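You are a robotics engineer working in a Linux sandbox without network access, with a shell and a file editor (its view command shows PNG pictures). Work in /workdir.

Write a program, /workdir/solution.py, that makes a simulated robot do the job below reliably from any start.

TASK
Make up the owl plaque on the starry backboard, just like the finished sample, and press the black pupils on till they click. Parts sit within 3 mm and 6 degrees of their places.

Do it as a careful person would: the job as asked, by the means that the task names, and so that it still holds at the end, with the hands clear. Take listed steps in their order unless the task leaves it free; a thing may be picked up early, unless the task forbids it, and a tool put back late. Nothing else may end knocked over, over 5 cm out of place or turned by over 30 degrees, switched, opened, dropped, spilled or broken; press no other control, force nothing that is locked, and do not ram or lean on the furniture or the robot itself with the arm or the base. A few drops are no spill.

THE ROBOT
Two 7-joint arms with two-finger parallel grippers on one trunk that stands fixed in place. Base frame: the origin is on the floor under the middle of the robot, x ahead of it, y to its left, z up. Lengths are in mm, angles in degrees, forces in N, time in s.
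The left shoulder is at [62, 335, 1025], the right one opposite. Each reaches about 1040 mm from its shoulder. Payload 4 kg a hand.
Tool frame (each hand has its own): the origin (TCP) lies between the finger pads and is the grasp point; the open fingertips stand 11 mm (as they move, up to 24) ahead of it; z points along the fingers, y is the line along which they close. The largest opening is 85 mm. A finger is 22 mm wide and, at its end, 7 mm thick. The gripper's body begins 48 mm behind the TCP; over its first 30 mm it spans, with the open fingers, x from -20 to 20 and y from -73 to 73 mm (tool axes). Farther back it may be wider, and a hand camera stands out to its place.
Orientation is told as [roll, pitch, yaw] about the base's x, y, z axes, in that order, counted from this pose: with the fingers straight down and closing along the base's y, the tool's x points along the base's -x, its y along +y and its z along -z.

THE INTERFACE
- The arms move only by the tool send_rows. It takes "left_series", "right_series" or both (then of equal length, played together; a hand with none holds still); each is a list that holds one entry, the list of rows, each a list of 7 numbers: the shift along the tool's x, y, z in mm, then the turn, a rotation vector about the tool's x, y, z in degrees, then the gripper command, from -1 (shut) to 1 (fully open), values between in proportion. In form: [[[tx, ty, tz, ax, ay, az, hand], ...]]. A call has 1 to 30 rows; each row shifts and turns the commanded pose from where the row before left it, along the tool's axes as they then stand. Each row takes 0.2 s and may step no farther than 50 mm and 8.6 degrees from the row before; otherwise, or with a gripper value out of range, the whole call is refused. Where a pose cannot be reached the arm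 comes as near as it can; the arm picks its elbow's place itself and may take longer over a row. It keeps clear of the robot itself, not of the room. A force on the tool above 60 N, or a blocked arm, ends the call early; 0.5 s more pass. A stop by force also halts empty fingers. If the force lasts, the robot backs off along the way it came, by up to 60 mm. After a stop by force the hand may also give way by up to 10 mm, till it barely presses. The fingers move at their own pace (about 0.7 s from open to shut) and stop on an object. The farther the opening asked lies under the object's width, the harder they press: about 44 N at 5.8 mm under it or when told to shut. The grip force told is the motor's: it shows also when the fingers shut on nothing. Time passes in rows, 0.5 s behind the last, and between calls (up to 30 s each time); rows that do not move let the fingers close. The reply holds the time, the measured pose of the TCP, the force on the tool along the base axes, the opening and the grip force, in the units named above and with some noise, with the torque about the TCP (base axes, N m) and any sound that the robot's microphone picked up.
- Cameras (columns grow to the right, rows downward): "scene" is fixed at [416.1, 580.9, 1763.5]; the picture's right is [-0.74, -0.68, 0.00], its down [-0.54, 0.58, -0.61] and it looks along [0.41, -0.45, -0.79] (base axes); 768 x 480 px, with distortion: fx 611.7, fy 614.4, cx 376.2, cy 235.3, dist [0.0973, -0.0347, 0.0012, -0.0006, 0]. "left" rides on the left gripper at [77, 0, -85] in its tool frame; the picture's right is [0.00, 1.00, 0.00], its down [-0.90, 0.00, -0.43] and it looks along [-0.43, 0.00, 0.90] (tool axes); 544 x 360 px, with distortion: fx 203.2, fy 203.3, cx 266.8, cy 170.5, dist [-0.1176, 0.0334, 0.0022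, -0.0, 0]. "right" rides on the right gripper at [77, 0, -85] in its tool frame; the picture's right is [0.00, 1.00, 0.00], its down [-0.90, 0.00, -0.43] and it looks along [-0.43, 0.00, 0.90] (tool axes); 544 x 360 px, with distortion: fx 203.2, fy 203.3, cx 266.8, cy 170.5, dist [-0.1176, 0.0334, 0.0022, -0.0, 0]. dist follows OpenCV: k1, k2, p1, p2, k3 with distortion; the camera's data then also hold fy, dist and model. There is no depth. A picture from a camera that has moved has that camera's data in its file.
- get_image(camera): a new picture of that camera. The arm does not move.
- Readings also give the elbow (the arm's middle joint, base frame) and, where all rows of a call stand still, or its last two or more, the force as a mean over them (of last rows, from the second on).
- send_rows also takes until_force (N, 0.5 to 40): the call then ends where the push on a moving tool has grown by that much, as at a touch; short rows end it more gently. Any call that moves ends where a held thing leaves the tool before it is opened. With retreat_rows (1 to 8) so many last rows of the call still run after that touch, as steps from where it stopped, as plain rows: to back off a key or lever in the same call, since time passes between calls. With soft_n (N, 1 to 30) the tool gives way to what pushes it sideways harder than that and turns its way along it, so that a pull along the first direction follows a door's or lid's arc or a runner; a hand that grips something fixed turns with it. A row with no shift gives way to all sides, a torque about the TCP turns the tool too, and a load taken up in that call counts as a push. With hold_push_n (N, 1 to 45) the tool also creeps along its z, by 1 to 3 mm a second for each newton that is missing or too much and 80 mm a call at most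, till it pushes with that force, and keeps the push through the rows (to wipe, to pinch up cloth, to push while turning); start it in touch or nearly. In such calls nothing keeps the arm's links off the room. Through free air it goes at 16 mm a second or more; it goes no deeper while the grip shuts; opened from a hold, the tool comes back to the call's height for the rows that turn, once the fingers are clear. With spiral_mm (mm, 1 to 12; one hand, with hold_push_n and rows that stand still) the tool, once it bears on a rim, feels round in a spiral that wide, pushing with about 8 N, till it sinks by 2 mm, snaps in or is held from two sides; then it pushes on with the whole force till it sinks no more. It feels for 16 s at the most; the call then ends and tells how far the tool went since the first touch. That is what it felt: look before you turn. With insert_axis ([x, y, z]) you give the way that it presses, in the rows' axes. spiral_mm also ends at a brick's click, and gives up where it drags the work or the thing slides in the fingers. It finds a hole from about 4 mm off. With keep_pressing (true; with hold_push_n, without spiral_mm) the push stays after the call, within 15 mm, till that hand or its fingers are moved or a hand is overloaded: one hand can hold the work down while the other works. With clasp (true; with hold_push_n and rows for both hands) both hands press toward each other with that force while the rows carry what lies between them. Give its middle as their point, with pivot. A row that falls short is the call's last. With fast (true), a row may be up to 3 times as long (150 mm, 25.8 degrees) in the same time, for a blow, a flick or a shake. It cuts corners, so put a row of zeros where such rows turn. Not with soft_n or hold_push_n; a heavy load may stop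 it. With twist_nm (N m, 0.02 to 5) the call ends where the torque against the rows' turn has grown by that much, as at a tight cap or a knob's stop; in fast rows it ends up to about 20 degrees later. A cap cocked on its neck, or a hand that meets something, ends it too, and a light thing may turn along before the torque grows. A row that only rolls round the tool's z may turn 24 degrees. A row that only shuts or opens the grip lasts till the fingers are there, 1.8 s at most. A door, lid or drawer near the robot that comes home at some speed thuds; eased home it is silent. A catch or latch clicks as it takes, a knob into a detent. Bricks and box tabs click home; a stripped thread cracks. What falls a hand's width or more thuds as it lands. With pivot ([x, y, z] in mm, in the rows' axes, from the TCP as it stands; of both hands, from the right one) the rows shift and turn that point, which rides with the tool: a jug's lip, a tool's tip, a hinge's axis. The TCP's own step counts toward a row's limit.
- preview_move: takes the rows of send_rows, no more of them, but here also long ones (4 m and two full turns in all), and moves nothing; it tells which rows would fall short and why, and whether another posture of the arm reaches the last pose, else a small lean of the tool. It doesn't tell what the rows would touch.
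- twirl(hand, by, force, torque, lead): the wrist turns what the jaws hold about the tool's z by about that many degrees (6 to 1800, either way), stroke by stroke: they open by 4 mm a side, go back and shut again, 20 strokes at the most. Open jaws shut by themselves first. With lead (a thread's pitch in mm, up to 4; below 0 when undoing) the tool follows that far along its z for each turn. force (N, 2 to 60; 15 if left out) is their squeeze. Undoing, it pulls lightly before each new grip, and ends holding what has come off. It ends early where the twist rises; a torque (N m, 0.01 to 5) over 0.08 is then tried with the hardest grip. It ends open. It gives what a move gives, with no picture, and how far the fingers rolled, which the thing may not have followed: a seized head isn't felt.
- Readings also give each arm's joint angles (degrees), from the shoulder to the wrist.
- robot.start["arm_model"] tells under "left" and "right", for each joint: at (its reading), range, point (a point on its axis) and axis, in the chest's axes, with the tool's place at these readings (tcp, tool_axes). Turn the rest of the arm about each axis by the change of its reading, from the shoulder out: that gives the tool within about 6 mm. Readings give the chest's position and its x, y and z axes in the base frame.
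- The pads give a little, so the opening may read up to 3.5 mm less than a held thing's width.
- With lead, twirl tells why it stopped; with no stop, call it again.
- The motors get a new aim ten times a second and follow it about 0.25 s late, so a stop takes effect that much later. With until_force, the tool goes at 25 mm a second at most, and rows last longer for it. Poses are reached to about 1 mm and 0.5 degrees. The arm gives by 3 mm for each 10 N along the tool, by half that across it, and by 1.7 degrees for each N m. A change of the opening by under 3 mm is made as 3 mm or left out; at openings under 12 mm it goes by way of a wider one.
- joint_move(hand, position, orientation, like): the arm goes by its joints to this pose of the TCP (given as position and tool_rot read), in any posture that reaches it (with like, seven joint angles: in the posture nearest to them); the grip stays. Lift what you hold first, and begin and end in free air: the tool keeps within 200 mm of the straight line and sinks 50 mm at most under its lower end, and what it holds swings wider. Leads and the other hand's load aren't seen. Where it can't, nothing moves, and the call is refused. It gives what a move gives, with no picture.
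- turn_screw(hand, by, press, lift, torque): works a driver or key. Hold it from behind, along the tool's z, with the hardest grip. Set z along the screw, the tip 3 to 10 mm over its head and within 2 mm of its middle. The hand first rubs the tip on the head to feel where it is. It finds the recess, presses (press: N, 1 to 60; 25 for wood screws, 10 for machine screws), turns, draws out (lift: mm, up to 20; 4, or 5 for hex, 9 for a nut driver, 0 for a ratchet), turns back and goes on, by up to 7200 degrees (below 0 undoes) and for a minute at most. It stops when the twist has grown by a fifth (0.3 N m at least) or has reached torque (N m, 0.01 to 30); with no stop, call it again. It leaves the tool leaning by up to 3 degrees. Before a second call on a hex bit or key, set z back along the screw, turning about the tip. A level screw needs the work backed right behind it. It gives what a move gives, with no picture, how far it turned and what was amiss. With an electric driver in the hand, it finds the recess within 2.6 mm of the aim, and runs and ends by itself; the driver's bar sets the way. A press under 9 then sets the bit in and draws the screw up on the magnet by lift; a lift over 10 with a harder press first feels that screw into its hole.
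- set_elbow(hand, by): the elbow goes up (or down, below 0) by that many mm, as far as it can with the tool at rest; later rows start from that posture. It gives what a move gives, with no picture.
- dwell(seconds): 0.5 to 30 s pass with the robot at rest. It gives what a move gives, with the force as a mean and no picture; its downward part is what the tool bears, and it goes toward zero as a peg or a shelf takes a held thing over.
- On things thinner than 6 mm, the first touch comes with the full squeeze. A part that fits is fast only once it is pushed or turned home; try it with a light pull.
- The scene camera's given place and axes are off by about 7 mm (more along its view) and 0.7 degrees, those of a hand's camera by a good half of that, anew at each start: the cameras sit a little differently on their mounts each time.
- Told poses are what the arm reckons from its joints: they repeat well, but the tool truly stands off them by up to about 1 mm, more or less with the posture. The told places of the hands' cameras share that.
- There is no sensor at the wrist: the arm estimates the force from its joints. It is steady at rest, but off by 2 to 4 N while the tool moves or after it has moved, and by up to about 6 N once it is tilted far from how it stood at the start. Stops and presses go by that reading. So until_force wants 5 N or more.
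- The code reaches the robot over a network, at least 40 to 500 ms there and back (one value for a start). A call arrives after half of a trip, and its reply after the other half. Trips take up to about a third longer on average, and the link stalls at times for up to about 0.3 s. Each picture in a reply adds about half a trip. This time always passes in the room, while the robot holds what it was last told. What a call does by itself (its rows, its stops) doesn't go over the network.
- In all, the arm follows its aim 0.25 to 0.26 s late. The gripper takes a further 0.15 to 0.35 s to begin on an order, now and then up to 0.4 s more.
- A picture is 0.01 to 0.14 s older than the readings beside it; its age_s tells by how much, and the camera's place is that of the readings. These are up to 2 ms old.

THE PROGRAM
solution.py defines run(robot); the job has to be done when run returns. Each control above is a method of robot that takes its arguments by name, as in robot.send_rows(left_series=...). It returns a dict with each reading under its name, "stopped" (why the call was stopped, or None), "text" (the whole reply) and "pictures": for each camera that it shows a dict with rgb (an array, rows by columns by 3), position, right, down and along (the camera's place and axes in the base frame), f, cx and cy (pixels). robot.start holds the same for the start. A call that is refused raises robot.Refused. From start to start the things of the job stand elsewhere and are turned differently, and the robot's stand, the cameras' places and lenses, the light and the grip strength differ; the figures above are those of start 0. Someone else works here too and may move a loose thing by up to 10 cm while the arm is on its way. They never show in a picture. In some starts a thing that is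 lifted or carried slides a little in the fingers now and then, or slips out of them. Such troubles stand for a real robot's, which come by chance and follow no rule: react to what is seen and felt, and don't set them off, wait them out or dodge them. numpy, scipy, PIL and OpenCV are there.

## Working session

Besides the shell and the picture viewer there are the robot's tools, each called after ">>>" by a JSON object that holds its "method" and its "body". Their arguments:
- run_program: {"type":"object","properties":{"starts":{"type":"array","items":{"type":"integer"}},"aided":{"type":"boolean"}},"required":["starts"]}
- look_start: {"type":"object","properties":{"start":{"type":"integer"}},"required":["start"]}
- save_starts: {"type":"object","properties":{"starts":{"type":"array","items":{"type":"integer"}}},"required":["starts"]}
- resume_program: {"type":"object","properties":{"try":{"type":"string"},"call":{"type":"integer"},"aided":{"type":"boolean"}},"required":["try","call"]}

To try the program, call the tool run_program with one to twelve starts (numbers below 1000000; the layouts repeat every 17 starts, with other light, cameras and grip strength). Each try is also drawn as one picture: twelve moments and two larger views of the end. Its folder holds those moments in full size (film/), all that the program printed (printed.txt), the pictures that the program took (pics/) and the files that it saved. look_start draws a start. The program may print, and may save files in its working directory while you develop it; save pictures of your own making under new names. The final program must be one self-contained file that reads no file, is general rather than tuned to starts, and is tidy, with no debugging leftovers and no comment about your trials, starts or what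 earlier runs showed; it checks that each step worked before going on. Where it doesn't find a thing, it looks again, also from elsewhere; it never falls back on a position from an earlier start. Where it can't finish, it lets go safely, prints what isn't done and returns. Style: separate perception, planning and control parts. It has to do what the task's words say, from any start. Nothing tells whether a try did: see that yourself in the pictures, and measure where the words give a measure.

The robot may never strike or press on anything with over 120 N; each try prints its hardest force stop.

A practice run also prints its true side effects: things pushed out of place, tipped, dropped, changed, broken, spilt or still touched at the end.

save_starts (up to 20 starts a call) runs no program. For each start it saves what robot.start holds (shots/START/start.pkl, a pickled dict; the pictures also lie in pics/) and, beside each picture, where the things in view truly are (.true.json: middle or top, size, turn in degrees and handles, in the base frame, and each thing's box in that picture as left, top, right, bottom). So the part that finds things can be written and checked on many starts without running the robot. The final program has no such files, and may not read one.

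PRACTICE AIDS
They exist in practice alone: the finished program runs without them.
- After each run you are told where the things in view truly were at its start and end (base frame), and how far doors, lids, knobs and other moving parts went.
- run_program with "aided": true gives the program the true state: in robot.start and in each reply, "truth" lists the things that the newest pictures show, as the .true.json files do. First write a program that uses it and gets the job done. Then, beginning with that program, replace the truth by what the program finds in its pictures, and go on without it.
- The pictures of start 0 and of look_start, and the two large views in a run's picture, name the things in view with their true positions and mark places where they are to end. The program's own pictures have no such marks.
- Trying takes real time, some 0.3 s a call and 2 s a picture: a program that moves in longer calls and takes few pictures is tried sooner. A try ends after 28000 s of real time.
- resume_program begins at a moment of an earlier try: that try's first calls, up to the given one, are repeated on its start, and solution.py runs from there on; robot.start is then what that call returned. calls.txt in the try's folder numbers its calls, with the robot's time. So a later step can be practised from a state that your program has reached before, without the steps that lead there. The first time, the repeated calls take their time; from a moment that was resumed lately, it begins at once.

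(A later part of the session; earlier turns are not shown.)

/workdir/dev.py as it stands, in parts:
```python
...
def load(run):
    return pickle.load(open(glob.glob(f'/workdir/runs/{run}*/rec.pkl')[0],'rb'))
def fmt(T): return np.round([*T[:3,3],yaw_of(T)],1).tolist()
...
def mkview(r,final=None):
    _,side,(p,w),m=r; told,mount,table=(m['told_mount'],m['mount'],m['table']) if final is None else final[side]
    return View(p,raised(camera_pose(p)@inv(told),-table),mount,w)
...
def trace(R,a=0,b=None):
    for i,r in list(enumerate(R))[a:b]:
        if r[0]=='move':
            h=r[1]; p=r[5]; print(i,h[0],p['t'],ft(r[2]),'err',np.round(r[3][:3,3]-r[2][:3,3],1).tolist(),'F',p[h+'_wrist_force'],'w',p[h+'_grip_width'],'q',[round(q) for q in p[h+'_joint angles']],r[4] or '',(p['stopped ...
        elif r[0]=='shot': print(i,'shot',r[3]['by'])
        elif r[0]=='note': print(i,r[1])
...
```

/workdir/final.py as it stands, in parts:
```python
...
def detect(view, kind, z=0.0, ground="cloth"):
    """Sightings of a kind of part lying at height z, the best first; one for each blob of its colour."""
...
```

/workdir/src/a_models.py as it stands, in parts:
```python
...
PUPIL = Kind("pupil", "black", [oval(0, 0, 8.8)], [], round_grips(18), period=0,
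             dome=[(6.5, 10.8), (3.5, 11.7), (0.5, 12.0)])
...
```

```bash
cd /workdir && cat src/d_control.py src/e_job.py
```

```text
# ======================================================================================
# Control: one arm with its gripper and camera
# ======================================================================================

USUAL_TABLE_HEIGHT = 760.0
TOUCH_FORCE = 6.0


class Setback(Exception):
    """A step did not work; it may be tried again."""


class Arm:
    """Moves one arm. Its poses count z from the table's top, whose height it finds by touch."""

    def __init__(self, robot, side):
        self.robot, self.side = robot, side
        self.reply = robot.start
        self.table_height = USUAL_TABLE_HEIGHT
        self.command = 1.0
        self.told_mount = inv(self.told_pose) @ camera_pose(robot.start["pictures"][side])
        self.mount = self.told_mount
        self.shoulder = np.add(robot.start["chest position"], robot.start["arm_model"][side]["point"][1])

    def read(self, name):
        return self.reply[f"{self.side}_{name}"]

    @property
    def told_pose(self):
        pose = np.eye(4)
        pose[:3, :3] = Rotation.from_euler("xyz", self.read("tool_rot"), degrees=True).as_matrix() * [-1, 1, -1]
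        pose[:3, 3] = self.read("position")
        return pose

    @property
    def pose(self):
        return raised(self.told_pose, -self.table_height)

    @property
    def opening(self):
        return self.read("grip_width")

    @property
    def reach(self):
        return Reach(self.shoulder - [0, 0, self.table_height])

    def turn_to(self, goal):
        """The change of heading to a goal that keeps the last joint off its stops."""
        by_joint = self.read("joint angles")[6] * (-1 if self.side == "left" else 1)
        winding = by_joint + wrap(self.reach.winding(self.pose) - by_joint)
        bearing_change = self.reach.bearing(goal[:3, 3]) - self.reach.bearing(self.pose[:3, 3])
        return self.reach.winding(goal) - winding + bearing_change

    def follow(self, poses, **options):
        """Goes through poses, the first being where the tool is. Tells whether something stopped it."""
        rows = [[*map(float, untwist(inv(a) @ b)), self.command] for a, b in zip(poses, poses[1:])]
        for first in range(0, len(rows), 30):
            self.reply = self.robot.send_rows(**{f"{self.side}_series": [rows[first:first + 30]]}, **options)
            if self.reply["stopped"]:
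                return True
        return False

    def move(self, *goals, step=40.0):
        """Goes through free air, in straight lines from goal to goal."""
        poses = [self.pose]
        for goal in goals:
            turn = self.turn_to(goal) - (self.turn_to(poses[-1]) if len(poses) > 1 else 0)
            poses += between(poses[-1], goal, turn, step, 8)[1:] + [goal]
        if self.follow(poses):
            raise Setback(f"the {self.side} arm was stopped: {self.reply['stopped']}")
        if norm(self.pose[:3, 3] - goals[-1][:3, 3]) > 12:
            raise Setback(f"the {self.side} arm fell short of its goal")

    def settle(self, goal, tolerance=0.3):
        """Nudges the tool till its fingertips stand over a goal, against the friction of the joints."""
        for attempt in range(8):
            miss = apply(goal, (0, 0, 20)) - apply(self.pose, (0, 0, 20))
            twisted = abs(wrap(heading_and_tilt(goal)[0] - heading_and_tilt(self.pose)[0]))
            if max(norm(miss[:2]), abs(miss[2]) / 3, twisted / 1.5) < tolerance + 0.05 * attempt:
                return
            self.move(goal, step=15)

    def lower(self, depth, force=TOUCH_FORCE, step=2.5):
        """Goes straight down by depth at the most. Tells whether it touched something."""
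        return self.follow(between(self.pose, raised(self.pose, -depth), 0, step, 8), until_force=force)

    def feel_for_hole(self, force):
        """Pushes down and feels round in a small spiral till the held part sinks."""
        down = -self.pose[2, :3]
        self.follow([self.pose] * 3, hold_push_n=force, spiral_mm=3, insert_axis=[float(c) for c in down])

    def rise(self, height, step=20.0):
        self.move(raised(self.pose, height), step=step)

    def aim_grip(self, opening):
        """Sets the opening that the fingers go to during the next rows."""
        self.command = float(np.clip(2 * opening / FULL_OPENING - 1, -1, 1))

    def grip(self, opening):
        self.aim_grip(opening)
        self.follow([self.pose, self.pose])

    def shoot(self):
        return self.robot.get_image(camera=self.side)["pictures"][self.side], self.opening

    def view(self, shot):
        picture, opening = shot
        return View(picture, raised(camera_pose(picture) @ inv(self.told_mount), -self.table_height), self.mount, opening)

    def look(self):
        return self.view(self.shoot())


# ======================================================================================
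# The job
# ======================================================================================

SURVEY_HEIGHT = 280.0
SURVEY_STATIONS = [(500, 130, 0), (610, 130, 8), (720, 130, 18), (720, 400, 18), (610, 400, 8), (500, 400, 0)]
REST = (380, 480, 290)
SURE_SCORE = 0.45
BOARD_SPREAD = (3, 3, 0.6, 0.15, 0.15, 1.5)
GRIPPED_SPREAD = (1.5, 0.7, 0.4, 0.2, 0.2, 4)
HELD_SPREAD = (0.5, 0.2, 0.3, 0.3, 0.6, 0.5)
SEATED_SPREAD = (0.4, 0.4, 4, 1.5, 1.5, 2)
CALIBRATION_VIEWS = [(0, 130), (-80, 110), (0, 70), (80, 110)]


class Job:
    def __init__(self, robot):
        self.arms = {side: Arm(robot, side) for side in ("left", "right")}
        self.scene = Scene()
        self.resting = set()

    # ---- Moving about ----

    def planner(self, part=None):
        return Planner(self.scene, {side: arm.reach for side, arm in self.arms.items()}, part)

    def travel(self, arm, goal, load=None):
        """Takes a hand to a goal over everything in its way; load is (part, its pose in the tool)."""
        for other in self.arms.values():
            if other is not arm and other.side not in self.resting:
                self.rest(other)
        self.resting.discard(arm.side)
        self.go(arm, goal, load)

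    def go(self, arm, goal, load=None):
        points = hand_cloud(max(arm.opening, (arm.command + 1) * FULL_OPENING / 2))
        if load:
            part, held = load
            points = np.vstack([points, apply(held, np.vstack([part.kind.footprint, part.kind.edges[0] * [1, 1, 0]]))])
        corners = self.planner(load and load[0]).route(arm.side, arm.pose, goal, arm.turn_to(goal), points)
        arm.move(*corners, goal, step=25 if load else 40)

    def rest(self, arm):
        outward = 1 if arm.side == "left" else -1
        self.go(arm, tool_pose(np.multiply(REST, (1, outward, 1)), 0))
        self.resting.add(arm.side)

    # ---- Getting to know the table ----

    def survey(self, arm):
        """Pictures of one arm's half of the table."""
        outward = 1 if arm.side == "left" else -1
        shots = []
        arm.aim_grip(FULL_OPENING)
        for x, y, tilt in SURVEY_STATIONS:
            self.travel(arm, tool_pose((x, outward * y, SURVEY_HEIGHT), 0, tilt))
            shots.append((arm, arm.shoot()))
        return shots

    def prepare(self):
        shots = []
        for arm in self.arms.values():
            arm.rise(max(SURVEY_HEIGHT - arm.pose[2, 3], 0))
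        self.resting.add("right")
        self.rest(self.arms["left"])
        self.resting.remove("right")
        for arm in self.arms.values():
            shots += self.survey(arm)
        views = [arm.view(shot) for arm, shot in shots]
        boards = agreed_sightings(views, BOARD)
        if not boards:
            raise Setback("the backboard is not in sight")
        self.scene.board = boards[0].pose
        self.scene.bare, self.scene.clutter = map_clutter(views, [(BOARD, self.scene.board)])
        for arm in reversed(self.arms.values()):
            self.calibrate(arm)
        views = [arm.view(shot) for arm, shot in shots]
        self.gather(views)
        self.scene.bare, self.scene.clutter = map_clutter(views, self.scene.things())

    def gather(self, views):
        """Takes the best sightings for the parts that are missing, the large parts first."""
        for kind in sorted(KINDS, key=lambda k: -k.radius):
            for sighting in agreed_sightings(views, kind) if self.scene.missing(kind) else []:
                taken = self.scene.relief(2).at(sighting.pose[:3, 3]) > 0
                if self.scene.missing(kind) and sighting.score > 0.3 and not taken:
                    self.scene.loose.append(Part(kind, sighting.pose))

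    def feel_table(self, arm):
        """Finds the table's height with the shut fingertips, on bare cloth near the backboard."""
        tools = [tool_pose((*spot, 70), arm.reach.bearing(spot)) for spot in self.scene.free_spots(45)]
        tools.sort(key=lambda tool: gap(tool, self.scene.board) + 200 * arm.reach.strain(tool))
        for tool in tools[:16:4]:
            arm.aim_grip(FULL_OPENING)
            self.travel(arm, tool)
            view = arm.look()
            patch = view.project(apply(levelled(arm.pose, 0), EYE.footprint))
            if view.sample(view.masks["cloth"], patch).mean() < 0.95:
                continue
            arm.grip(0)
            arm.lower(22, step=5)
            if arm.lower(50, force=5, step=2):
                arm.table_height += apply(arm.pose, (0, 0, fingertip(0)))[2]
                arm.rise(60)
                return
        raise Setback("no bare place to feel the table")

    def calibrate(self, arm):
        """Finds how the hand's camera really sits, from the table's height and views of the stars."""
        self.feel_table(arm)
        arm.aim_grip(FULL_OPENING)
        for _ in range(3):
            views, boards = [], []
            for winding, height in CALIBRATION_VIEWS:
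                tool = self.planner().viewpoint(arm.side, self.scene.board[:3, 3], winding, height)
                if tool is None:
                    continue
                self.travel(arm, tool)
                view = arm.look()
                board = recognise_board(view)
                if board is not None:
                    views.append(view)
                    boards.append(board)
                    self.scene.board = levelled(board, 0)
            if len(views) >= 3:
                mount, board, misfit = calibrate(views, boards)
                if misfit < 0.8:
                    arm.mount, self.scene.board = mount, board
                    return
        raise Setback(f"the {arm.side} camera could not be calibrated")

    # ---- Keeping up with the table ----

    def notice(self, view, wanted=None):
        """Updates the loose parts in a close view. The wanted part is given up unless it is seen."""
        scene = self.scene
        for kind in sorted(KINDS, key=lambda k: -k.radius):
            shown = [part for part in scene.loose if part.kind is kind and (
                part is wanted or view.share_seen(kind, part.pose) > 0.9 and gap(part.pose, view.camera) < 200)]
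            if not shown and not scene.missing(kind):
                continue
            sightings = [s for s in detect(view, kind) if s.score > SURE_SCORE]
            for part in shown:
                near = [s for s in sightings if gap(s.pose, part.pose) < 15]
                if near:
                    part.pose = levelled(near[0].pose, 0)
                elif part is wanted or view.share_of("cloth", kind, part.pose) > 0.4:
                    scene.loose.remove(part)
            for sighting in sightings:
                if scene.missing(kind) and scene.relief(2).at(sighting.pose[:3, 3]) == 0:
                    scene.loose.append(Part(kind, levelled(sighting.pose, 0)))

    def track_board(self, view, hidden):
        """The backboard as this view shows it, with what stands on it masked out."""
        for place, pose in self.scene.seated.items():
            hidden = np.maximum(hidden, view.shadow_of(place.kind.solids, self.scene.board @ pose, 2))
        sighting = fit(view, BOARD, self.scene.board, BOARD_SPREAD, hidden=hidden)
        if sighting.score < 0.6:
            raise Setback("the backboard is not where it was")
        self.scene.board = sighting.pose

    # ---- Taking a part ----

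    def plan(self, place, current=None):
        """The best transfer of any loose part of the right kind, staying with the current one if it will do."""
        options = []
        for part in self.scene.loose:
            def favoured(hold, part=part):
                kept = current is not None and current.part is part and self.hovers(self.arms[hold.side], part, hold)
                return (0 if kept else 0.7) + (0.3 if hold.side in self.resting else 0)

            if part.kind is place.kind:
                options.append(self.planner(part).transfer(place, favoured))
        if not any(options):
            raise Setback(f"no way to take the {place.name}")
        return min(filter(None, options), key=lambda transfer: transfer.cost)

    @staticmethod
    def hovers(arm, part, hold):
        """Whether a hand hangs over a part, about ready for a hold."""
        step = untwist(inv(arm.pose) @ raised(part.pose @ hold.tool, LOOK_HEIGHT))
        return norm(step[:3]) < 20 and norm(step[3:]) < 7

    def approach(self, place):
        """Plans, goes over the part and looks, till the plan holds for what is seen there."""
        transfer = None
        for _ in range(5):
            if not any(part.kind is place.kind for part in self.scene.loose):
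                self.search(place.kind)
            earlier, transfer = transfer, self.plan(place, transfer)
            arm = self.arms[transfer.hold.side]
            if earlier is not None and earlier.part is transfer.part and self.hovers(arm, transfer.part, transfer.hold):
                return arm, transfer
            arm.aim_grip(FULL_OPENING)
            self.travel(arm, raised(transfer.part.pose @ transfer.hold.tool, LOOK_HEIGHT))
            self.notice(arm.look(), transfer.part)
        raise Setback(f"the {place.name} was not found where it seemed to be")

    def search(self, kind):
        """Surveys the table again for a kind of part."""
        views = []
        for arm in self.arms.values():
            views += [arm.view(shot) for _, shot in self.survey(arm)]
        self.gather(views)
        if not any(part.kind is kind for part in self.scene.loose):
            raise Setback(f"no {kind.name} is in sight")

    def pick(self, arm, transfer):
        """Grips the part and gives its pose in the tool's frame."""
        part, hold = transfer.part, transfer.hold
        tool = part.pose @ hold.tool
        arm.aim_grip(transfer.opening)
        arm.move(raised(tool, 18), step=10)
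        arm.settle(raised(tool, 18), tolerance=0.6)
        touched = arm.lower(arm.pose[2, 3] - tool[2, 3], step=3)
        height = arm.pose[2, 3] - tool[2, 3]
        if touched and height > 2:
            raise Setback(f"the fingers met something over the {part.kind.name}")
        if abs(height) > 0.6:
            arm.move(tool)
        arm.grip(0)
        if not -5 < arm.opening - hold.width < 2.5:
            raise Setback(f"the grip on the {part.kind.name} is {arm.opening:.0f} mm wide")
        view = arm.look()
        jaws = frame(*view.tool[:2, 3], 0, heading_and_tilt(view.tool)[0])
        off_centre = (inv(jaws) @ part.pose @ hold.tool)[1, 3]
        centred = jaws @ frame(y=-off_centre) @ inv(jaws) @ part.pose
        sighting = fit(view, part.kind, centred, GRIPPED_SPREAD, axes=jaws, reaches=(4, 2.5, 1.5, 1.5))
        if sighting.score < 0.45:
            raise Setback(f"the {part.kind.name} does not sit in the fingers as planned")
        return inv(view.tool) @ sighting.pose

    # ---- Putting a part down ----

    def carry(self, arm, part, held, pose):
        """Takes a held part to a pose, and makes sure that it is still in the fingers."""
        width = arm.opening
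        self.travel(arm, pose @ inv(held), (part, held))
        if arm.opening < width - 2.5:
            raise Setback(f"the {part.kind.name} slipped out")

    def let_go(self, arm):
        """Opens a little, and leaves straight upward."""
        arm.grip(min(arm.opening + 1 + RELEASE_EXTRA, FULL_OPENING))
        arm.rise(20, step=7)
        arm.aim_grip(FULL_OPENING)
        arm.rise(min(LOOK_HEIGHT - 20, arm.reach.headroom(arm.pose)), step=10)

    def set_down(self, arm, part, held, pose):
        self.carry(arm, part, held, raised(pose, 14))
        arm.lower(17)
        part.pose = levelled(arm.pose @ held, 0)
        self.let_go(arm)

    def seat(self, arm, part, held, place):
        """Lines a held part up over its pegs by one picture of both, and lowers it on to them."""
        planner = self.planner(part)
        hold = Hold(arm.side, arm.opening, inv(held), 0)
        cost, goal = planner.best_seat(hold, place)
        if cost == np.inf:
            raise Setback(f"the {place.name} cannot be seated as it is held")
        turn = inv(self.scene.goal(place)) @ goal
        release = planner.release_height(hold, goal)
        self.carry(arm, part, held, raised(goal, place.peg_length + 5))
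        view = arm.look()
        sighting = fit(view, part.kind, view.tool @ held, HELD_SPREAD, axes=view.tool @ frame(z=held[2, 3]),
                       reaches=(4, 2.5, 1.5, 1.5))
        self.track_board(view, view.shadow_of(part.kind.solids, sighting.pose, 2))
        held = inv(view.tool) @ sighting.pose
        goal = self.scene.goal(place) @ turn
        arm.settle(raised(goal, place.peg_length + 2.5) @ inv(held))

        def height():
            return (inv(goal) @ arm.pose @ held)[2, 3]

        for force in (6, 12, 18, 25, 32):
            arm.lower(height() - release + (0 if release else 1.5 + force / 3), force, step=2)
            print(place.name, force, round(height(), 1), arm.reply["text"].split("right_elbow")[1][25:] if part.kind is PUPIL else "")
            if height() > place.peg_length - 0.7 and force == 6:
                arm.feel_for_hole(10)
                print("spiral", round(height(), 1), arm.reply["text"].split("right_elbow")[1][25:])
            if part.kind is not PUPIL and (height() < release + 1.2 or height() > place.peg_length - 0.7):
                break
        if height() > release + 3:
            raise Setback(f"the {place.name} stopped {height():.1f} mm short")
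        self.let_go(arm)
        self.scene.loose.remove(part)
        self.scene.seated[place] = inv(self.scene.board) @ goal

    def verify(self, arm, place):
        view = arm.look()
        self.track_board(view, 0)
        sighting = fit(view, place.kind, self.scene.board @ self.scene.seated[place], SEATED_SPREAD)
        self.scene.seated[place] = inv(self.scene.board) @ sighting.pose

    def fill(self, place):
        for _ in range(3):
            arm, transfer = self.approach(place)
            held = self.pick(arm, transfer)
            if transfer.stopover is None:
                self.seat(arm, transfer.part, held, place)
                self.verify(arm, place)
                return
            self.set_down(arm, transfer.part, held, transfer.stopover)


def run(robot):
    job = Job(robot)
    job.prepare()
    for place in PLACES:
        job.fill(place)
    for arm in job.arms.values():
        job.rest(arm)
```

```bash
cd /workdir && cat dev.py devhooks.py devtail.py
```

```text
import pickle,glob,json,time
exec(''.join(open(f).read() for f in sorted(glob.glob('/workdir/src/[a-c]_*.py'))))
def reading(r,h):
    T=np.eye(4); T[:3,:3]=Rotation.from_euler('xyz',r[h+'_tool_rot'],degrees=True).as_matrix()@np.diag([-1.,1,-1]); T[:3,3]=r[h+'_position']; return T
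def draw(view,items,name=None,zoom=4,crop=None,pad=25):
    if crop is None:
        P=np.vstack([view.project(apply(T,np.vstack(k.solids))) for k,T in items]); lo=np.maximum(P.min(0)-pad,0).astype(int); hi=np.minimum(P.max(0)+pad,view.size).astype(int)
    else: lo,hi=np.array(crop[:2]),np.array(crop[2:])
    im=cv2.resize(view.rgb[lo[1]:hi[1],lo[0]:hi[0],::-1],None,fx=zoom,fy=zoom,interpolation=cv2.INTER_CUBIC).copy()
    for k,T in items:
        pts,n,tr=expected_edges(view,k,T); uv=view.project(apply(T,pts)); s=view.sample(view.unhidden,uv)
        for p,q in zip(uv,s): cv2.circle(im,tuple(np.int32(((p-lo+.5)*zoom-.5)*16)),14,(0,0,255) if q>.99 else (255,0,255),-1,cv2.LINE_AA,4)
    if name: cv2.imwrite(name,im)
    return im
def sheet(ims,name,cols=4,w=360,h=300):
    out=np.zeros((h*((len(ims)+cols-1)//cols),w*cols,3),np.uint8)
    for i,im in enumerate(ims):
        s=min(w/im.shape[1],h/im.shape[0]); im=cv2.resize(im,None,fx=s,fy=s,interpolation=cv2.INTER_AREA)[:h,:w]
        out[i//cols*h:i//cols*h+im.shape[0],i%cols*w:i%cols*w+im.shape[1]]=im
    cv2.imwrite(name,out)
def dataset():
    A=pickle.load(open('runs/004_start2/log.pkl','rb')); M={'left':[],'right':[]}; out=[]
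    for a,b in zip(A,A[1:]):
        if a[0]=='move' and b[0]!='move': M[b[1]].append(inv(reading(a[2],b[1]))@camera_pose(b[2]['pictures'][b[1]]))
    told={h:M[h][0]@twist(np.mean([untwist(inv(M[h][0])@m) for m in M[h]],0)) for h in M}
    for l in A:
        if l[0]=='move': continue
        p=l[2]['pictures'][l[1]]; w=42.5*(1+float(l[0][4:])) if l[0].startswith('grip') else 85
        out.append((l[0],l[1],View(p,camera_pose(p)@inv(told[l[1]]),told[l[1]],w)))
    return out
def load(run):
    return pickle.load(open(glob.glob(f'/workdir/runs/{run}*/rec.pkl')[0],'rb'))
def fmt(T): return np.round([*T[:3,3],yaw_of(T)],1).tolist()
def ft(T): return np.round([*T[:3,3],*heading_and_tilt(T)],1).tolist()
def mkview(r,final=None):
    _,side,(p,w),m=r; told,mount,table=(m['told_mount'],m['mount'],m['table']) if final is None else final[side]
    return View(p,raised(camera_pose(p)@inv(told),-table),mount,w)
def mkscene(snap,end):
    s=Scene(); s.board=snap['board']; K={k.name:k for k in KINDS}; P={p.name:p for p in PLACES}
    s.loose=[Part(K[n],T) for n,T in snap['loose']]; s.seated={P[n]:T for n,T in snap['seated']}; s.bare=Raster(8.,end[2]); s.clutter=Raster(8.,end[3]); return s
def trace(R,a=0,b=None):
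    for i,r in list(enumerate(R))[a:b]:
        if r[0]=='move':
            h=r[1]; p=r[5]; print(i,h[0],p['t'],ft(r[2]),'err',np.round(r[3][:3,3]-r[2][:3,3],1).tolist(),'F',p[h+'_wrist_force'],'w',p[h+'_grip_width'],'q',[round(q) for q in p[h+'_joint angles']],r[4] or '',(p['stopped'] or '')[:70],{k:v for k,v in p.items() if 'sound' in k or 'heard' in k} or '')
        elif r[0]=='shot': print(i,'shot',r[3]['by'])
        elif r[0]=='note': print(i,r[1])
def mapim(s):
    c=s.clutter.values; im=cv2.applyColorMap(np.uint8(np.clip(c*1.1,0,255)),cv2.COLORMAP_JET); im[(c==0)]=(60,60,60); im[(s.bare.values>0)&(c==0)]=(150,220,220)
    im=cv2.resize(im,None,fx=8,fy=8,interpolation=cv2.INTER_NEAREST); r=s.relief(0).values; im[:r.shape[0],:r.shape[1]][r>0]=(255,255,255)
    return np.ascontiguousarray(im.transpose(1,0,2)[::-1,::-1])
def notes(R,a=0,b=None,pat=''):
    import re
    for i,r in list(enumerate(R))[a:b]:
        if r[0]=='note' and re.search(pat,r[1]): print(i,r[1])
def fitims(R,pat='',a=0,b=None,zoom=4):
    import re
    K={k.name:k for k in KINDS+[BOARD]}; out=[]; shot=None
    for i,r in list(enumerate(R))[:b]:
        if r[0]=='shot': shot=r
        if r[0]=='fit' and i>=a and re.search(pat,r[1]+' '+r[2]):
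            im=draw(mkview(shot),[(K[r[2]],r[4])],zoom=zoom,pad=14); cv2.putText(im,'%d %s %.2f'%(i,r[1],r[5]),(4,int(im.shape[1]/14)),0,im.shape[1]/420,(255,255,255),2); out.append(im)
    return out
_cal=calibrate
def calibrate(views,boards):
    m0=views[0].mount; m,b,e=_cal(views,boards); _note('cal',np.round(untwist(inv(m0)@m),2).tolist(),_fmt(b),'misfit %.2f'%e,[len(v.stars) for v in views],[round(a.table_height,1) for a in _JOB[0].arms.values()]); return m,b,e
_fit=fit
def fit(view,kind,start,*a,**k):
    s=_fit(view,kind,start,*a,**k)
    import sys; by=sys._getframe(1).f_code.co_name
    if by!='detect':
        ax=k.get('axes'); ax=start if ax is None else ax
        _REC.append(('fit',by,kind.name,start,s.pose,s.score,a,{q:w for q,w in k.items() if q!='hidden'}))
        _REC.append(('note','  fit %s %s %.2f d=%s'%(by,kind.name,s.score,np.round(untwist(inv(ax)@s.pose@inv(start)@ax),2).tolist())))
    return s
def _wrap(cls,name,f):
    g=getattr(cls,name)
    def w(self,*a,**k):
        try: r=g(self,*a,**k)
        except Setback as e:
            if not getattr(e,'noted',0): e.noted=1; _REC.append(('note','SETBACK in %s: %s'%(name,e)))
            raise
        f(self,r,*a); return r
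    setattr(cls,name,w)
_wrap(Job,'plan',lambda j,t,place,*a:_REC.append(('note','PLAN %s %s at %s w%.0f head/tilt %s cost %.1f stop %s'%(place.name,t.hold.side,_fmt(t.part.pose),t.hold.width,np.round(heading_and_tilt(t.part.pose@t.hold.tool)).tolist(),t.cost,None if t.stopover is None else _fmt(t.stopover)))))
_wrap(Job,'verify',lambda j,r,arm,place:_REC.append(('note','SEATED %s %s'%(place.name,np.round(untwist(inv(place.pose)@j.scene.seated[place]),1).tolist()) if place in j.scene.seated else 'NOT SEATED '+place.name)))
for _n in('pick','seat','approach','set_down'): _wrap(Job,_n,lambda *a:None)


# ---- dev only ----
import pickle as _pk, time as _time, traceback as _tb
_REC=[]; _run=run; _JOB=[]
def _fmt(T): return np.round([*T[:3,3],yaw_of(T)],1).tolist()
def _note(*a):
    print(*a); _REC.append(('note',' '.join(map(str,a))))
_shoot=Arm.shoot
def _shoot2(self):
    r=self.robot.get_image(camera=self.side); s=(r['pictures'][self.side],self.opening)
    import inspect
    _REC.append(('shot',self.side,s,dict(told_mount=self.told_mount,mount=self.mount,table=self.table_height,pose=self.pose,by=[f.function for f in inspect.stack()[1:4]],truth=r.get('truth'),scene=_snap())))
    return s
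Arm.shoot=_shoot2
def _snap():
    if not _JOB: return None
    s=_JOB[0].scene
    return dict(board=s.board,loose=[(p.kind.name,p.pose) for p in s.loose],seated=[(p.name,T) for p,T in s.seated.items()])
_follow=Arm.follow
def _follow2(self,poses,**o):
    r=_follow(self,poses,**o)
    _REC.append(('move',self.side,poses[-1],self.pose,o,{k:v for k,v in self.reply.items() if k not in('pictures','arm_model')}))
    return r
Arm.follow=_follow2
_init=Job.__init__
def _init2(self,robot): _init(self,robot); _JOB.append(self)
Job.__init__=_init2
exec(open('/workdir/devhooks.py').read())
def run(robot):
    t0=_time.process_time()
    try: _run(robot)
    except Exception: print(_tb.format_exc()[-500:])
    finally:
        j=_JOB[0]; _REC.append(('end',_snap(),j.scene.bare.values,j.scene.clutter.values,{h:(a.told_mount,a.mount,a.table_height) for h,a in j.arms.items()}))
        _pk.dump(_REC,open('rec.pkl','wb')); print('cpu %.0f s, sim %.0f s, %d pictures'%(_time.process_time()-t0,max(a.reply['t'] for a in j.arms.values()),sum(r[0]=='shot' for r in _REC)))
```

```bash
cd /workdir && python3 -c "
from dev import *
R=load('011_start8')
n=len(R)
trace(R,n-28)
"; ls runs/011_start8 runs/011_start8/pics | head -30
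```

```text
337   fit seat eye disc 0.60 d=[0.07, -0.02, -0.09, -0.06, -0.44, -0.02]
339   fit track_board backboard 0.94 d=[0.27, 0.31, 0.06, -0.05, -0.0, 0.03]
340 r 458.3 [646.3, -60.3, 61.6, 91.7, 8.6] err [0.1, 0.4, 0.5] F [0.1, 0.6, 1.3] w 37.6 q [-2, 72, -70, 60, 59, 76, 40]   
341 r 459.6 [646.3, -60.3, 61.6, 91.7, 8.6] err [0.2, -0.5, 0.0] F [0.3, 0.8, 0.8] w 37.6 q [-3, 72, -70, 60, 59, 76, 41]   
342 r 460.8 [646.3, -60.3, 61.6, 91.7, 8.6] err [-0.4, 0.5, 0.0] F [-0.4, 0.3, 0.7] w 37.6 q [-2, 72, -70, 60, 59, 76, 40]   
343 r 462.2 [646.3, -60.3, 61.6, 91.7, 8.6] err [0.0, 0.1, -0.2] F [0.8, 1.2, 0.1] w 37.6 q [-2, 72, -70, 59, 59, 77, 41]   
344 r 465.8 [646.3, -60.2, 40.1, 91.6, 8.6] err [0.3, -0.2, 3.2] F [0.5, 0.1, 1.8] w 37.6 q [-2, 74, -70, 60, 60, 75, 40] {'until_force': 6} stopped in row 11 (right hand): the force on the tool changed by as mu 
345 r 467.3 [646.6, -60.4, 43.3, 91.5, 8.6] err [0.1, 0.0, 0.0] F [0.6, 0.2, 1.5] w 44.9 q [-2, 74, -70, 60, 60, 75, 40]   
346 r 469.0 [646.7, -60.4, 63.3, 91.5, 8.6] err [-0.3, 0.0, -0.2] F [0.4, -0.4, -2.0] w 44.9 q [-2, 72, -70, 59, 59, 77, 40]   
347 r 470.9 [646.4, -60.4, 98.1, 91.5, 8.6] err [-0.4, 0.3, 0.9] F [1.0, 0.2, -1.9] w 84.8 q [-2, 69, -71, 57, 57, 80, 42]   
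348 shot ['look', 'verify', 'w']
350   fit track_board backboard 0.94 d=[0.07, 0.11, -0.25, -0.01, 0.01, 0.0]
352   fit verify eye disc 0.95 d=[0.46, -0.04, 0.06, 0.01, 0.3, 0.0]
353 SEATED right eye disc [-0.3, 0.4, 0.1, -0.3, 0.2, 135.0]
354 PLAN left pupil right at [573.2, -287.3, 0.0, 0.3] w18 head/tilt [0.0, 0.0] cost 0.9 stop None
355 r 476.2 [573.2, -287.3, 80.7, 0.3, 0.0] err [1.1, -0.6, -0.5] F [0.3, 1.0, -1.3] w 84.8 q [-25, 53, -55, 88, 47, 64, -40]   
356 shot ['look', 'approach', 'w']
357 PLAN left pupil right at [573.6, -287.3, 0.0, 0.1] w18 head/tilt [0.0, 0.0] cost 0.2 stop None
358 r 479.1 [573.6, -287.3, 43.7, 0.1, 0.0] err [-0.7, 0.6, -0.8] F [1.2, 0.1, 0.9] w 33.6 q [-24, 56, -53, 89, 50, 61, -42]   
359 r 480.4 [573.6, -287.3, 43.7, 0.1, 0.0] err [0.5, -0.3, 0.6] F [0.4, 0.8, -0.3] w 34.0 q [-24, 56, -53, 89, 50, 61, -43]   
360 r 482.6 [574.1, -287.6, 25.7, -0.1, -0.1] err [-0.4, 0.3, -0.3] F [1.0, 0.4, 1.5] w 33.6 q [-23, 58, -52, 90, 51, 59, -44] {'until_force': 6.0}  
361 r 484.4 [573.7, -287.3, 25.4, -0.1, -0.2] err [0.0, -0.1, 0.2] F [1.2, 0.1, 1.4] w 0.0 q [-23, 58, -52, 90, 51, 59, -44]   
362 SETBACK in pick: the grip on the pupil is 0 mm wide
runs/011_start8:
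calls.txt
film
film.png
pics
printed.txt
rec.pkl
solution.py

runs/011_start8/pics:
000_left.json
000_left.png
000_right.json
000_right.png
000_scene.json
000_scene.png
008_left.json
008_left.png
011_left.json
011_left.png
013_left.json
013_left.png
016_left.json
016_left.png
018_left.json
018_left.png
021_left.json
021_left.png
025_right.json
025_right.png
```

```bash
cd /workdir && python3 -c "
from dev import *
R=load('011_start0')
n=len(R)
trace(R,n-28)
r=[r for r in R if r[0]=='move']
for x in r[-8:]:
    if 'heard' in x[5]['text']: print(x[5]); break
"
```

```text
393 l 521.0 [380.0, 480.0, 290.0, 0.0, 0.0] err [2.0, 0.0, 2.1] F [0.6, -1.4, -0.3] w 85.2 q [32, 12, 70, 99, -12, 77, 40]   
394 r 524.6 [630.6, -379.6, 82.8, 45.0, 16.0] err [0.3, -0.8, -0.1] F [2.9, 1.3, -0.4] w 84.8 q [-28, 45, -26, 87, 8, 42, 49]   
395 shot ['look', 'approach', 'w']
396 PLAN left pupil right at [631.9, -378.4, 0.0, 2.0] w18 head/tilt [47.0, 16.0] cost 1.9 stop None
397 r 526.9 [630.5, -379.9, 45.8, 47.0, 16.0] err [0.3, -0.2, -0.2] F [0.3, 0.9, 2.2] w 34.0 q [-28, 49, -26, 88, 9, 38, 52]   
398 r 528.8 [630.8, -380.1, 27.8, 47.2, 16.0] err [0.2, 0.0, -0.2] F [2.9, 0.3, 1.7] w 34.0 q [-27, 50, -25, 88, 10, 36, 52] {'until_force': 6.0}  
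399 r 530.4 [631.0, -380.1, 27.6, 47.1, 16.0] err [-0.1, 0.0, 0.1] F [3.0, 0.2, 1.8] w 18.0 q [-27, 50, -25, 88, 10, 36, 52]   
400 shot ['look', 'pick', 'w']
402   fit pick pupil 0.94 d=[0.15, 0.08, -0.03, 0.0, 0.0, 0.08]
403 r 535.8 [800.9, -70.9, 66.0, 15.8, 16.1] err [-0.7, 1.3, -0.0] F [2.0, 2.6, 1.2] w 18.0 q [19, 68, -4, 33, 6, 63, -5]   
404 shot ['look', 'seat', 'w']
406   fit seat pupil 1.00 d=[0.07, -0.03, 0.06, -0.01, -0.04, 0.01]
408   fit track_board backboard 0.92 d=[-2.24, -0.54, 0.5, 0.02, 0.02, 0.12]
409 r 537.4 [800.1, -68.7, 64.0, 16.0, 16.1] err [-0.1, -1.0, -0.4] F [3.2, 2.1, 1.0] w 18.0 q [19, 68, -4, 33, 5, 63, -6]   
410 r 538.5 [800.1, -68.7, 64.0, 16.0, 16.1] err [0.4, 0.4, 0.9] F [2.0, 1.6, -1.1] w 18.0 q [19, 69, -4, 32, 5, 64, -6]   
411 r 539.7 [800.1, -68.7, 64.0, 16.0, 16.1] err [-0.2, -0.1, 0.0] F [2.9, 1.2, 0.6] w 18.0 q [19, 68, -4, 33, 6, 63, -5]   
412 r 542.0 [799.9, -68.8, 51.5, 16.3, 16.2] err [0.4, 0.2, 5.4] F [-1.2, 3.5, 1.4] w 18.0 q [19, 69, -4, 33, 6, 62, -5] {'until_force': 6} stopped in row 7 (right hand): the force on the tool changed by as muc 
413 r 543.6 [800.3, -68.6, 49.5, 16.3, 16.2] err [0.2, 0.3, 7.1] F [-4.7, 2.3, 8.8] w 18.0 q [19, 69, -4, 34, 6, 62, -5] {'until_force': 12}  
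414 r 545.4 [800.5, -68.3, 47.5, 16.3, 16.4] err [-0.1, -0.1, 8.2] F [-7.2, -0.5, 17.5] w 18.0 q [19, 68, -4, 35, 6, 60, -6] {'until_force': 18}  {'heard': 'snap'}
415 r 547.3 [800.4, -68.4, 45.2, 16.2, 16.8] err [0.4, 0.2, 10.5] F [-14.3, -3.4, 29.1] w 18.0 q [19, 68, -4, 35, 6, 60, -6] {'until_force': 25}  
416 r 549.5 [800.8, -68.2, 42.8, 16.2, 17.2] err [2.0, 0.8, 10.6] F [-13.6, -3.9, 35.7] w 18.0 q [19, 68, -4, 36, 6, 59, -6] {'until_force': 32}  
417 r 551.7 [802.8, -67.4, 53.4, 16.2, 17.6] err [0.3, 0.1, 0.0] F [1.6, 1.0, 2.5] w 24.8 q [19, 68, -4, 36, 6, 58, -6]   
418 r 553.3 [803.1, -67.3, 73.4, 16.2, 17.6] err [0.6, -0.3, -20.3] F [-0.2, -0.1, 16.9] w 24.8 q [19, 68, -4, 35, 5, 59, -6]   
419 SETBACK in seat: the right arm fell short of its goal
{'stopped': None, 'text': "t: 545.4\nleft_position: [381.6, 479.9, 1051.8]\nleft_tool_rot: [-0.2, -0.1, 179.7]\nleft_wrist_force: [0.2, -1.1, -0.3]\nleft_torque: [0.19, 0.09, -0.12]\nleft_grip_width: 85.2\nleft_grip_force: 0.0\nleft_joint angles: [32.5, 12.2, 70.3, 99.4, -11.6, 76.7, 40.4]\nleft_elbow: [145.0, 287.0, 1434.8]\nright_position: [800.4, -68.4, 815.4]\nright_tool_rot: [0.1, 16.8, -163.8]\nright_wrist_force: [-7.2, -0.5, 17.5]\nright_torque: [-0.2, 0.23, -0.01]\nright_grip_width: 18.0\nright_grip_force: 43.8\nright_joint angles: [18.7, 68.2, -4.0, 34.9, 5.5, 60.3, -5.5]\nright_elbow: [432.0, -210.0, 1180.9]\nright joints allow a turn about the tool's z of: [180.0, -190.0]\nchest position: [-0.6, 0.1, 1024.8]\nchest axes: [[1.0, 0.0, 0.0006], [0.0, 1.0, 0.0], [-0.0006, 0.0, 1.0]]\nheard: snap", 't': 545.4, 'left_position': [381.6, 479.9, 1051.8], 'left_tool_rot': [-0.2, -0.1, 179.7], 'left_wrist_force': [0.2, -1.1, -0.3], 'left_torque': [0.19, 0.09, -0.12], 'left_grip_width': 85.2, 'left_grip_force': 0.0, 'left_joint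 angles': [32.5, 12.2, 70.3, 99.4, -11.6, 76.7, 40.4], 'left_elbow': [145.0, 287.0, 1434.8], 'right_position': [800.4, -68.4, 815.4], 'right_tool_rot': [0.1, 16.8, -163.8], 'right_wrist_force': [-7.2, -0.5, 17.5], 'right_torque': [-0.2, 0.23, -0.01], 'right_grip_width': 18.0, 'right_grip_force': 43.8, 'right_joint angles': [18.7, 68.2, -4.0, 34.9, 5.5, 60.3, -5.5], 'right_elbow': [432.0, -210.0, 1180.9], "right joints allow a turn about the tool's z of": [180.0, -190.0], 'chest position': [-0.6, 0.1, 1024.8], 'chest axes': [[1.0, 0.0, 0.0006], [0.0, 1.0, 0.0], [-0.0006, 0.0, 1.0]], 'heard': 'snap', 'truth': [{'name': 'starry backboard', 'centre': [756.0, -91.0, 777.0], 'size': [150.0, 200.0, 34.0], 'yaw': -89.0, 'tilt': 0, 'foot_top_z': [760.0, 794.0]}, {'name': 'wooden branch', 'centre': [675.0, -93.0, 773.0], 'size': [132.0, 18.0, 9.0], 'yaw': 91.0, 'tilt': 0, 'foot_top_z': [769.0, 778.0]}, {'name': 'wooden owl body', 'centre': [727.0, -92.0, 773.0], 'size': [58.0, 78.0, 9.0], 'yaw': -89.0, 'tilt': 0, 'foot_top_z': [769.0, 778.0]}, {'name': 'wooden owl head', 'centre': [805.0, -90.0, 779.0], 'size': [96.0, 71.0, 20.0], 'yaw': -90.0, 'tilt': 0, 'foot_top_z': [769.0, 789.0]}, {'name': 'wooden owl wing', 'centre': [729.0, -139.0, 773.0], 'size': [26.0, 70.0, 9.0], 'yaw': -81.0, 'tilt': 0, 'foot_top_z': [769.0, 778.0]}, {'name': 'wooden owl wing', 'centre': [727.0, -45.0, 773.0], 'size': [26.0, 70.0, 9.0], 'yaw': -97.0, 'tilt': 0, 'foot_top_z': [769.0, 778.0]}, {'name': 'wooden owl feet', 'centre': [675.0, -92.0, 782.0], 'size': [57.0, 21.0, 9.0], 'yaw': 91.0, 'tilt': 0, 'foot_top_z': [778.0, 787.0]}, {'name': 'wooden heart', 'centre': [727.0, -91.0, 782.0], 'size': [45.0, 47.0, 9.0], 'yaw': -89.0, 'tilt': 0, 'foot_top_z': [778.0, 787.0]}, {'name': 'wooden owl beak', 'centre':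 [779.0, -90.0, 782.0], 'size': [18.0, 26.0, 9.0], 'yaw': -90.0, 'tilt': 0, 'foot_top_z': [778.0, 787.0]}, {'name': 'wooden eye disc', 'centre': [803.0, -113.0, 782.0], 'size': [38.0, 38.0, 9.0], 'yaw': -10.0, 'tilt': 0, 'foot_top_z': [778.0, 787.0]}, {'name': 'wooden eye disc', 'centre': [803.0, -68.0, 782.0], 'size': [38.0, 38.0, 9.0], 'yaw': -151.0, 'tilt': 0, 'foot_top_z': [778.0, 787.0]}, {'name': 'pupil button', 'centre': [763.0, 270.0, 766.0], 'size': [18.0, 18.0, 12.0], 'yaw': 98.0, 'tilt': 0, 'foot_top_z': [760.0, 772.0]}, {'name': 'pupil button', 'centre': [803.0, -69.0, 794.0], 'size': [18.0, 18.0, 12.0], 'yaw': 57.0, 'tilt': 0, 'foot_top_z': [787.0, 800.0]}, {'name': 'cream gift card', 'centre': [935.0, -10.0, 760.0], 'size': [115.0, 76.0, 1.0], 'yaw': -76.0, 'tilt': 0, 'foot_top_z': [760.0, 761.0]}, {'name': 'blue gift card', 'centre': [955.0, -155.0, 760.0], 'size': [115.0, 76.0, 1.0], 'yaw': -99.0, 'tilt': 0, 'foot_top_z': [760.0, 761.0]}, {'name': 'bag of carded green buttons', 'centre': [942.0, 135.0, 765.0], 'size': [90.0, 140.0, 10.0], 'yaw': -76.0, 'tilt': 0, 'foot_top_z': [760.0, 770.0]}]}
```

```bash
cd /workdir && python3 -c "
from dev import *
R=load('011_start8')
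v=mkview(R[356])
cv2.imwrite('v/a.png',cv2.resize(v.rgb[:,:,::-1],None,fx=2,fy=2,interpolation=cv2.INTER_CUBIC))
print([(fmt(s.pose),s.score) for s in detect(v,PUPIL)])
for i,r in enumerate(R):
    if r[0]=='shot' and r[3]['truth']:
        t=[(x['centre']) for x in r[3]['truth'] if 'pupil' in x['name']]
        if t: print(i,t)
print(R[356][3]['truth'])
print(R[356][3]['scene']['loose'])
"; cat runs/011_start8/printed.txt | tail -20
```

```text
[([573.6, -287.3, -0.0, 0.1], np.float64(0.9399680034149063)), ([440.9, -12.6, -0.1, 2.6], np.float64(0.23079978675148152)), ([364.3, -670.2, -0.0, 0.8], np.float64(0.22535538549507925)), ([442.5, -198.4, 0.0, 0.0], 0.0)]
5 [[524.0, 309.0, 766.0], [573.0, -287.0, 766.0]]
7 [[524.0, 309.0, 766.0], [573.0, -287.0, 766.0]]
9 [[524.0, 309.0, 766.0], [573.0, -287.0, 766.0]]
11 [[524.0, 309.0, 766.0], [573.0, -287.0, 766.0]]
13 [[524.0, 309.0, 766.0], [573.0, -287.0, 766.0]]
15 [[524.0, 309.0, 766.0], [573.0, -287.0, 766.0]]
18 [[524.0, 309.0, 766.0], [573.0, -287.0, 766.0]]
20 [[524.0, 309.0, 766.0], [573.0, -287.0, 766.0]]
22 [[524.0, 309.0, 766.0], [573.0, -287.0, 766.0]]
24 [[524.0, 309.0, 766.0], [573.0, -287.0, 766.0]]
26 [[524.0, 309.0, 766.0], [573.0, -287.0, 766.0]]
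28 [[524.0, 309.0, 766.0], [573.0, -287.0, 766.0]]
30 [[524.0, 309.0, 766.0], [573.0, -287.0, 766.0]]
36 [[524.0, 309.0, 766.0], [573.0, -287.0, 766.0]]
38 [[524.0, 309.0, 766.0], [573.0, -287.0, 766.0]]
40 [[524.0, 309.0, 766.0], [573.0, -287.0, 766.0]]
42 [[524.0, 309.0, 766.0], [573.0, -287.0, 766.0]]
46 [[524.0, 309.0, 766.0], [573.0, -287.0, 766.0]]
52 [[524.0, 309.0, 766.0], [573.0, -287.0, 766.0]]
54 [[524.0, 309.0, 766.0], [573.0, -287.0, 766.0]]
56 [[524.0, 309.0, 766.0], [573.0, -287.0, 766.0]]
58 [[524.0, 309.0, 766.0], [573.0, -287.0, 766.0]]
62 [[524.0, 309.0, 766.0], [573.0, -287.0, 766.0]]
67 [[524.0, 309.0, 766.0], [573.0, -287.0, 766.0]]
71 [[524.0, 309.0, 766.0], [573.0, -287.0, 766.0]]
83 [[524.0, 309.0, 766.0], [573.0, -287.0, 766.0]]
91 [[524.0, 309.0, 766.0], [573.0, -287.0, 766.0]]
97 [[524.0, 309.0, 766.0], [573.0, -287.0, 766.0]]
101 [[524.0, 309.0, 766.0], [573.0, -287.0, 766.0]]
111 [[524.0, 309.0, 766.0], [573.0, -287.0, 766.0]]
119 [[524.0, 309.0, 766.0], [573.0, -287.0, 766.0]]
124 [[524.0, 309.0, 766.0], [573.0, -287.0, 766.0]]
128 [[524.0, 309.0, 766.0], [573.0, -287.0, 766.0]]
140 [[524.0, 309.0, 766.0], [573.0, -287.0, 766.0]]
149 [[524.0, 309.0, 766.0], [573.0, -287.0, 766.0]]
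154 [[524.0, 309.0, 766.0], [573.0, -287.0, 766.0]]
158 [[524.0, 309.0, 766.0], [573.0, -287.0, 766.0]]
169 [[524.0, 309.0, 766.0], [573.0, -287.0, 766.0]]
178 [[524.0, 309.0, 766.0], [573.0, -287.0, 766.0]]
186 [[524.0, 309.0, 766.0], [573.0, -287.0, 766.0]]
190 [[524.0, 309.0, 766.0], [573.0, -287.0, 766.0]]
201 [[524.0, 309.0, 766.0], [573.0, -287.0, 766.0]]
210 [[524.0, 309.0, 766.0], [573.0, -287.0, 766.0]]
216 [[524.0, 309.0, 766.0], [573.0, -287.0, 766.0]]
220 [[524.0, 309.0, 766.0], [573.0, -287.0, 766.0]]
230 [[524.0, 309.0, 766.0], [573.0, -287.0, 766.0]]
238 [[524.0, 309.0, 766.0], [573.0, -287.0, 766.0]]
244 [[524.0, 309.0, 766.0], [573.0, -287.0, 766.0]]
248 [[524.0, 309.0, 766.0], [573.0, -287.0, 766.0]]
258 [[524.0, 309.0, 766.0], [573.0, -287.0, 766.0]]
266 [[524.0, 309.0, 766.0], [573.0, -287.0, 766.0]]
272 [[524.0, 309.0, 766.0], [573.0, -287.0, 766.0]]
276 [[524.0, 309.0, 766.0], [573.0, -287.0, 766.0]]
288 [[524.0, 309.0, 766.0], [573.0, -287.0, 766.0]]
296 [[524.0, 309.0, 766.0], [573.0, -287.0, 766.0]]
301 [[524.0, 309.0, 766.0], [573.0, -287.0, 766.0]]
305 [[524.0, 309.0, 766.0], [573.0, -287.0, 766.0]]
317 [[524.0, 309.0, 766.0], [573.0, -287.0, 766.0]]
325 [[524.0, 309.0, 766.0], [573.0, -287.0, 766.0]]
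331 [[524.0, 309.0, 766.0], [573.0, -287.0, 766.0]]
335 [[524.0, 309.0, 766.0], [573.0, -287.0, 766.0]]
348 [[524.0, 309.0, 766.0], [573.0, -287.0, 766.0]]
356 [[524.0, 309.0, 766.0], [573.0, -287.0, 766.0]]
[{'name': 'starry backboard', 'centre': [605.0, -25.0, 777.0], 'size': [150.0, 200.0, 34.0], 'yaw': -103.0, 'tilt': 0, 'foot_top_z': [760.0, 793.0]}, {'name': 'wooden branch', 'centre': [526.0, -8.0, 773.0], 'size': [132.0, 18.0, 9.0], 'yaw': 77.0, 'tilt': 0, 'foot_top_z': [769.0, 778.0]}, {'name': 'wooden owl body', 'centre': [576.0, -19.0, 773.0], 'size': [58.0, 78.0, 9.0], 'yaw': -103.0, 'tilt': 0, 'foot_top_z': [769.0, 778.0]}, {'name': 'wooden owl head', 'centre': [652.0, -36.0, 779.0], 'size': [96.0, 71.0, 20.0], 'yaw': -102.0, 'tilt': 0, 'foot_top_z': [769.0, 789.0]}, {'name': 'wooden owl wing', 'centre': [588.0, 27.0, 773.0], 'size': [26.0, 70.0, 9.0], 'yaw': -111.0, 'tilt': 0, 'foot_top_z': [769.0, 778.0]}, {'name': 'wooden owl wing', 'centre': [568.0, -65.0, 773.0], 'size': [26.0, 70.0, 9.0], 'yaw': -95.0, 'tilt': 0, 'foot_top_z': [769.0, 778.0]}, {'name': 'wooden owl feet', 'centre': [526.0, -8.0, 782.0], 'size': [57.0, 21.0, 9.0], 'yaw': -103.0, 'tilt': 0, 'foot_top_z': [778.0, 787.0]}, {'name': 'wooden heart', 'centre': [576.0, -20.0, 782.0], 'size': [45.0, 47.0, 9.0], 'yaw': -103.0, 'tilt': 0, 'foot_top_z': [778.0, 787.0]}, {'name': 'wooden owl beak', 'centre': [627.0, -32.0, 782.0], 'size': [18.0, 26.0, 9.0], 'yaw': -102.0, 'tilt': 0, 'foot_top_z': [778.0, 787.0]}, {'name': 'wooden eye disc', 'centre': [646.0, -57.0, 782.0], 'size': [38.0, 38.0, 9.0], 'yaw': 56.0, 'tilt': 0, 'foot_top_z': [778.0, 787.0]}, {'name': 'wooden eye disc', 'centre': [656.0, -14.0, 782.0], 'size': [38.0, 38.0, 9.0], 'yaw': -110.0, 'tilt': 0, 'foot_top_z': [778.0, 787.0]}, {'name':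 'pupil button', 'centre': [524.0, 309.0, 766.0], 'size': [18.0, 18.0, 12.0], 'yaw': -141.0, 'tilt': 0, 'foot_top_z': [760.0, 772.0]}, {'name': 'pupil button', 'centre': [573.0, -287.0, 766.0], 'size': [18.0, 18.0, 12.0], 'yaw': -105.0, 'tilt': 0, 'foot_top_z': [760.0, 772.0]}, {'name': 'weighing bowl', 'centre': [785.0, -270.0, 783.0], 'size': [120.0, 117.0, 46.0], 'yaw': -90.0, 'tilt': 0, 'foot_top_z': [760.0, 806.0]}, {'name': 'finished owl sample', 'centre': [771.0, -478.0, 856.0], 'size': [150.0, 157.0, 193.0], 'yaw': -104.0, 'tilt': 0, 'foot_top_z': [760.0, 953.0]}, {'name': 'blue gift card', 'centre': [805.0, -105.0, 760.0], 'size': [115.0, 76.0, 1.0], 'yaw': -99.0, 'tilt': 0, 'foot_top_z': [760.0, 761.0]}]
[('pupil', array([[ 9.99988464e-01, -4.80331146e-03,  0.00000000e+00,
         5.73230228e+02],
       [ 4.80331146e-03,  9.99988464e-01,  0.00000000e+00,
        -2.87262502e+02],
       [ 0.00000000e+00,  0.00000000e+00,  1.00000000e+00,
         0.00000000e+00],
       [ 0.00000000e+00,  0.00000000e+00,  0.00000000e+00,
         1.00000000e+00]])), ('pupil', array([[ 9.99994235e-01, -3.39552206e-03,  0.00000000e+00,
         5.23931991e+02],
       [ 3.39552206e-03,  9.99994235e-01,  0.00000000e+00,
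         3.08551457e+02],
       [ 0.00000000e+00,  0.00000000e+00,  1.00000000e+00,
         0.00000000e+00],
       [ 0.00000000e+00,  0.00000000e+00,  0.00000000e+00,
         1.00000000e+00]]))]
heart 6 1.5 
beak 6 2.8 
left eye disc 6 -0.4 
right eye disc 6 -0.3 
olution.py", line 1497, in run
    try: _run(robot)
         ~~~~^^^^^^^
  File "solution.py", line 1439, in run
    job.fill(place)
    ~~~~~~~~^^^^^^^
  File "solution.py", line 1427, in fill
    held = self.pick(arm, transfer)
  File "solution.py", line 1485, in w
    try: r=g(self,*a,**k)
           ~^^^^^^^^^^^^^
  File "solution.py", line 1351, in pick
    raise Setback(f"the grip on the {part.kind.name} is {arm.opening:.0f} mm wide")
<run_path>.Setback: the grip on the pupil is 0 mm wide

cpu 28 s, sim 484 s, 63 pictures
```

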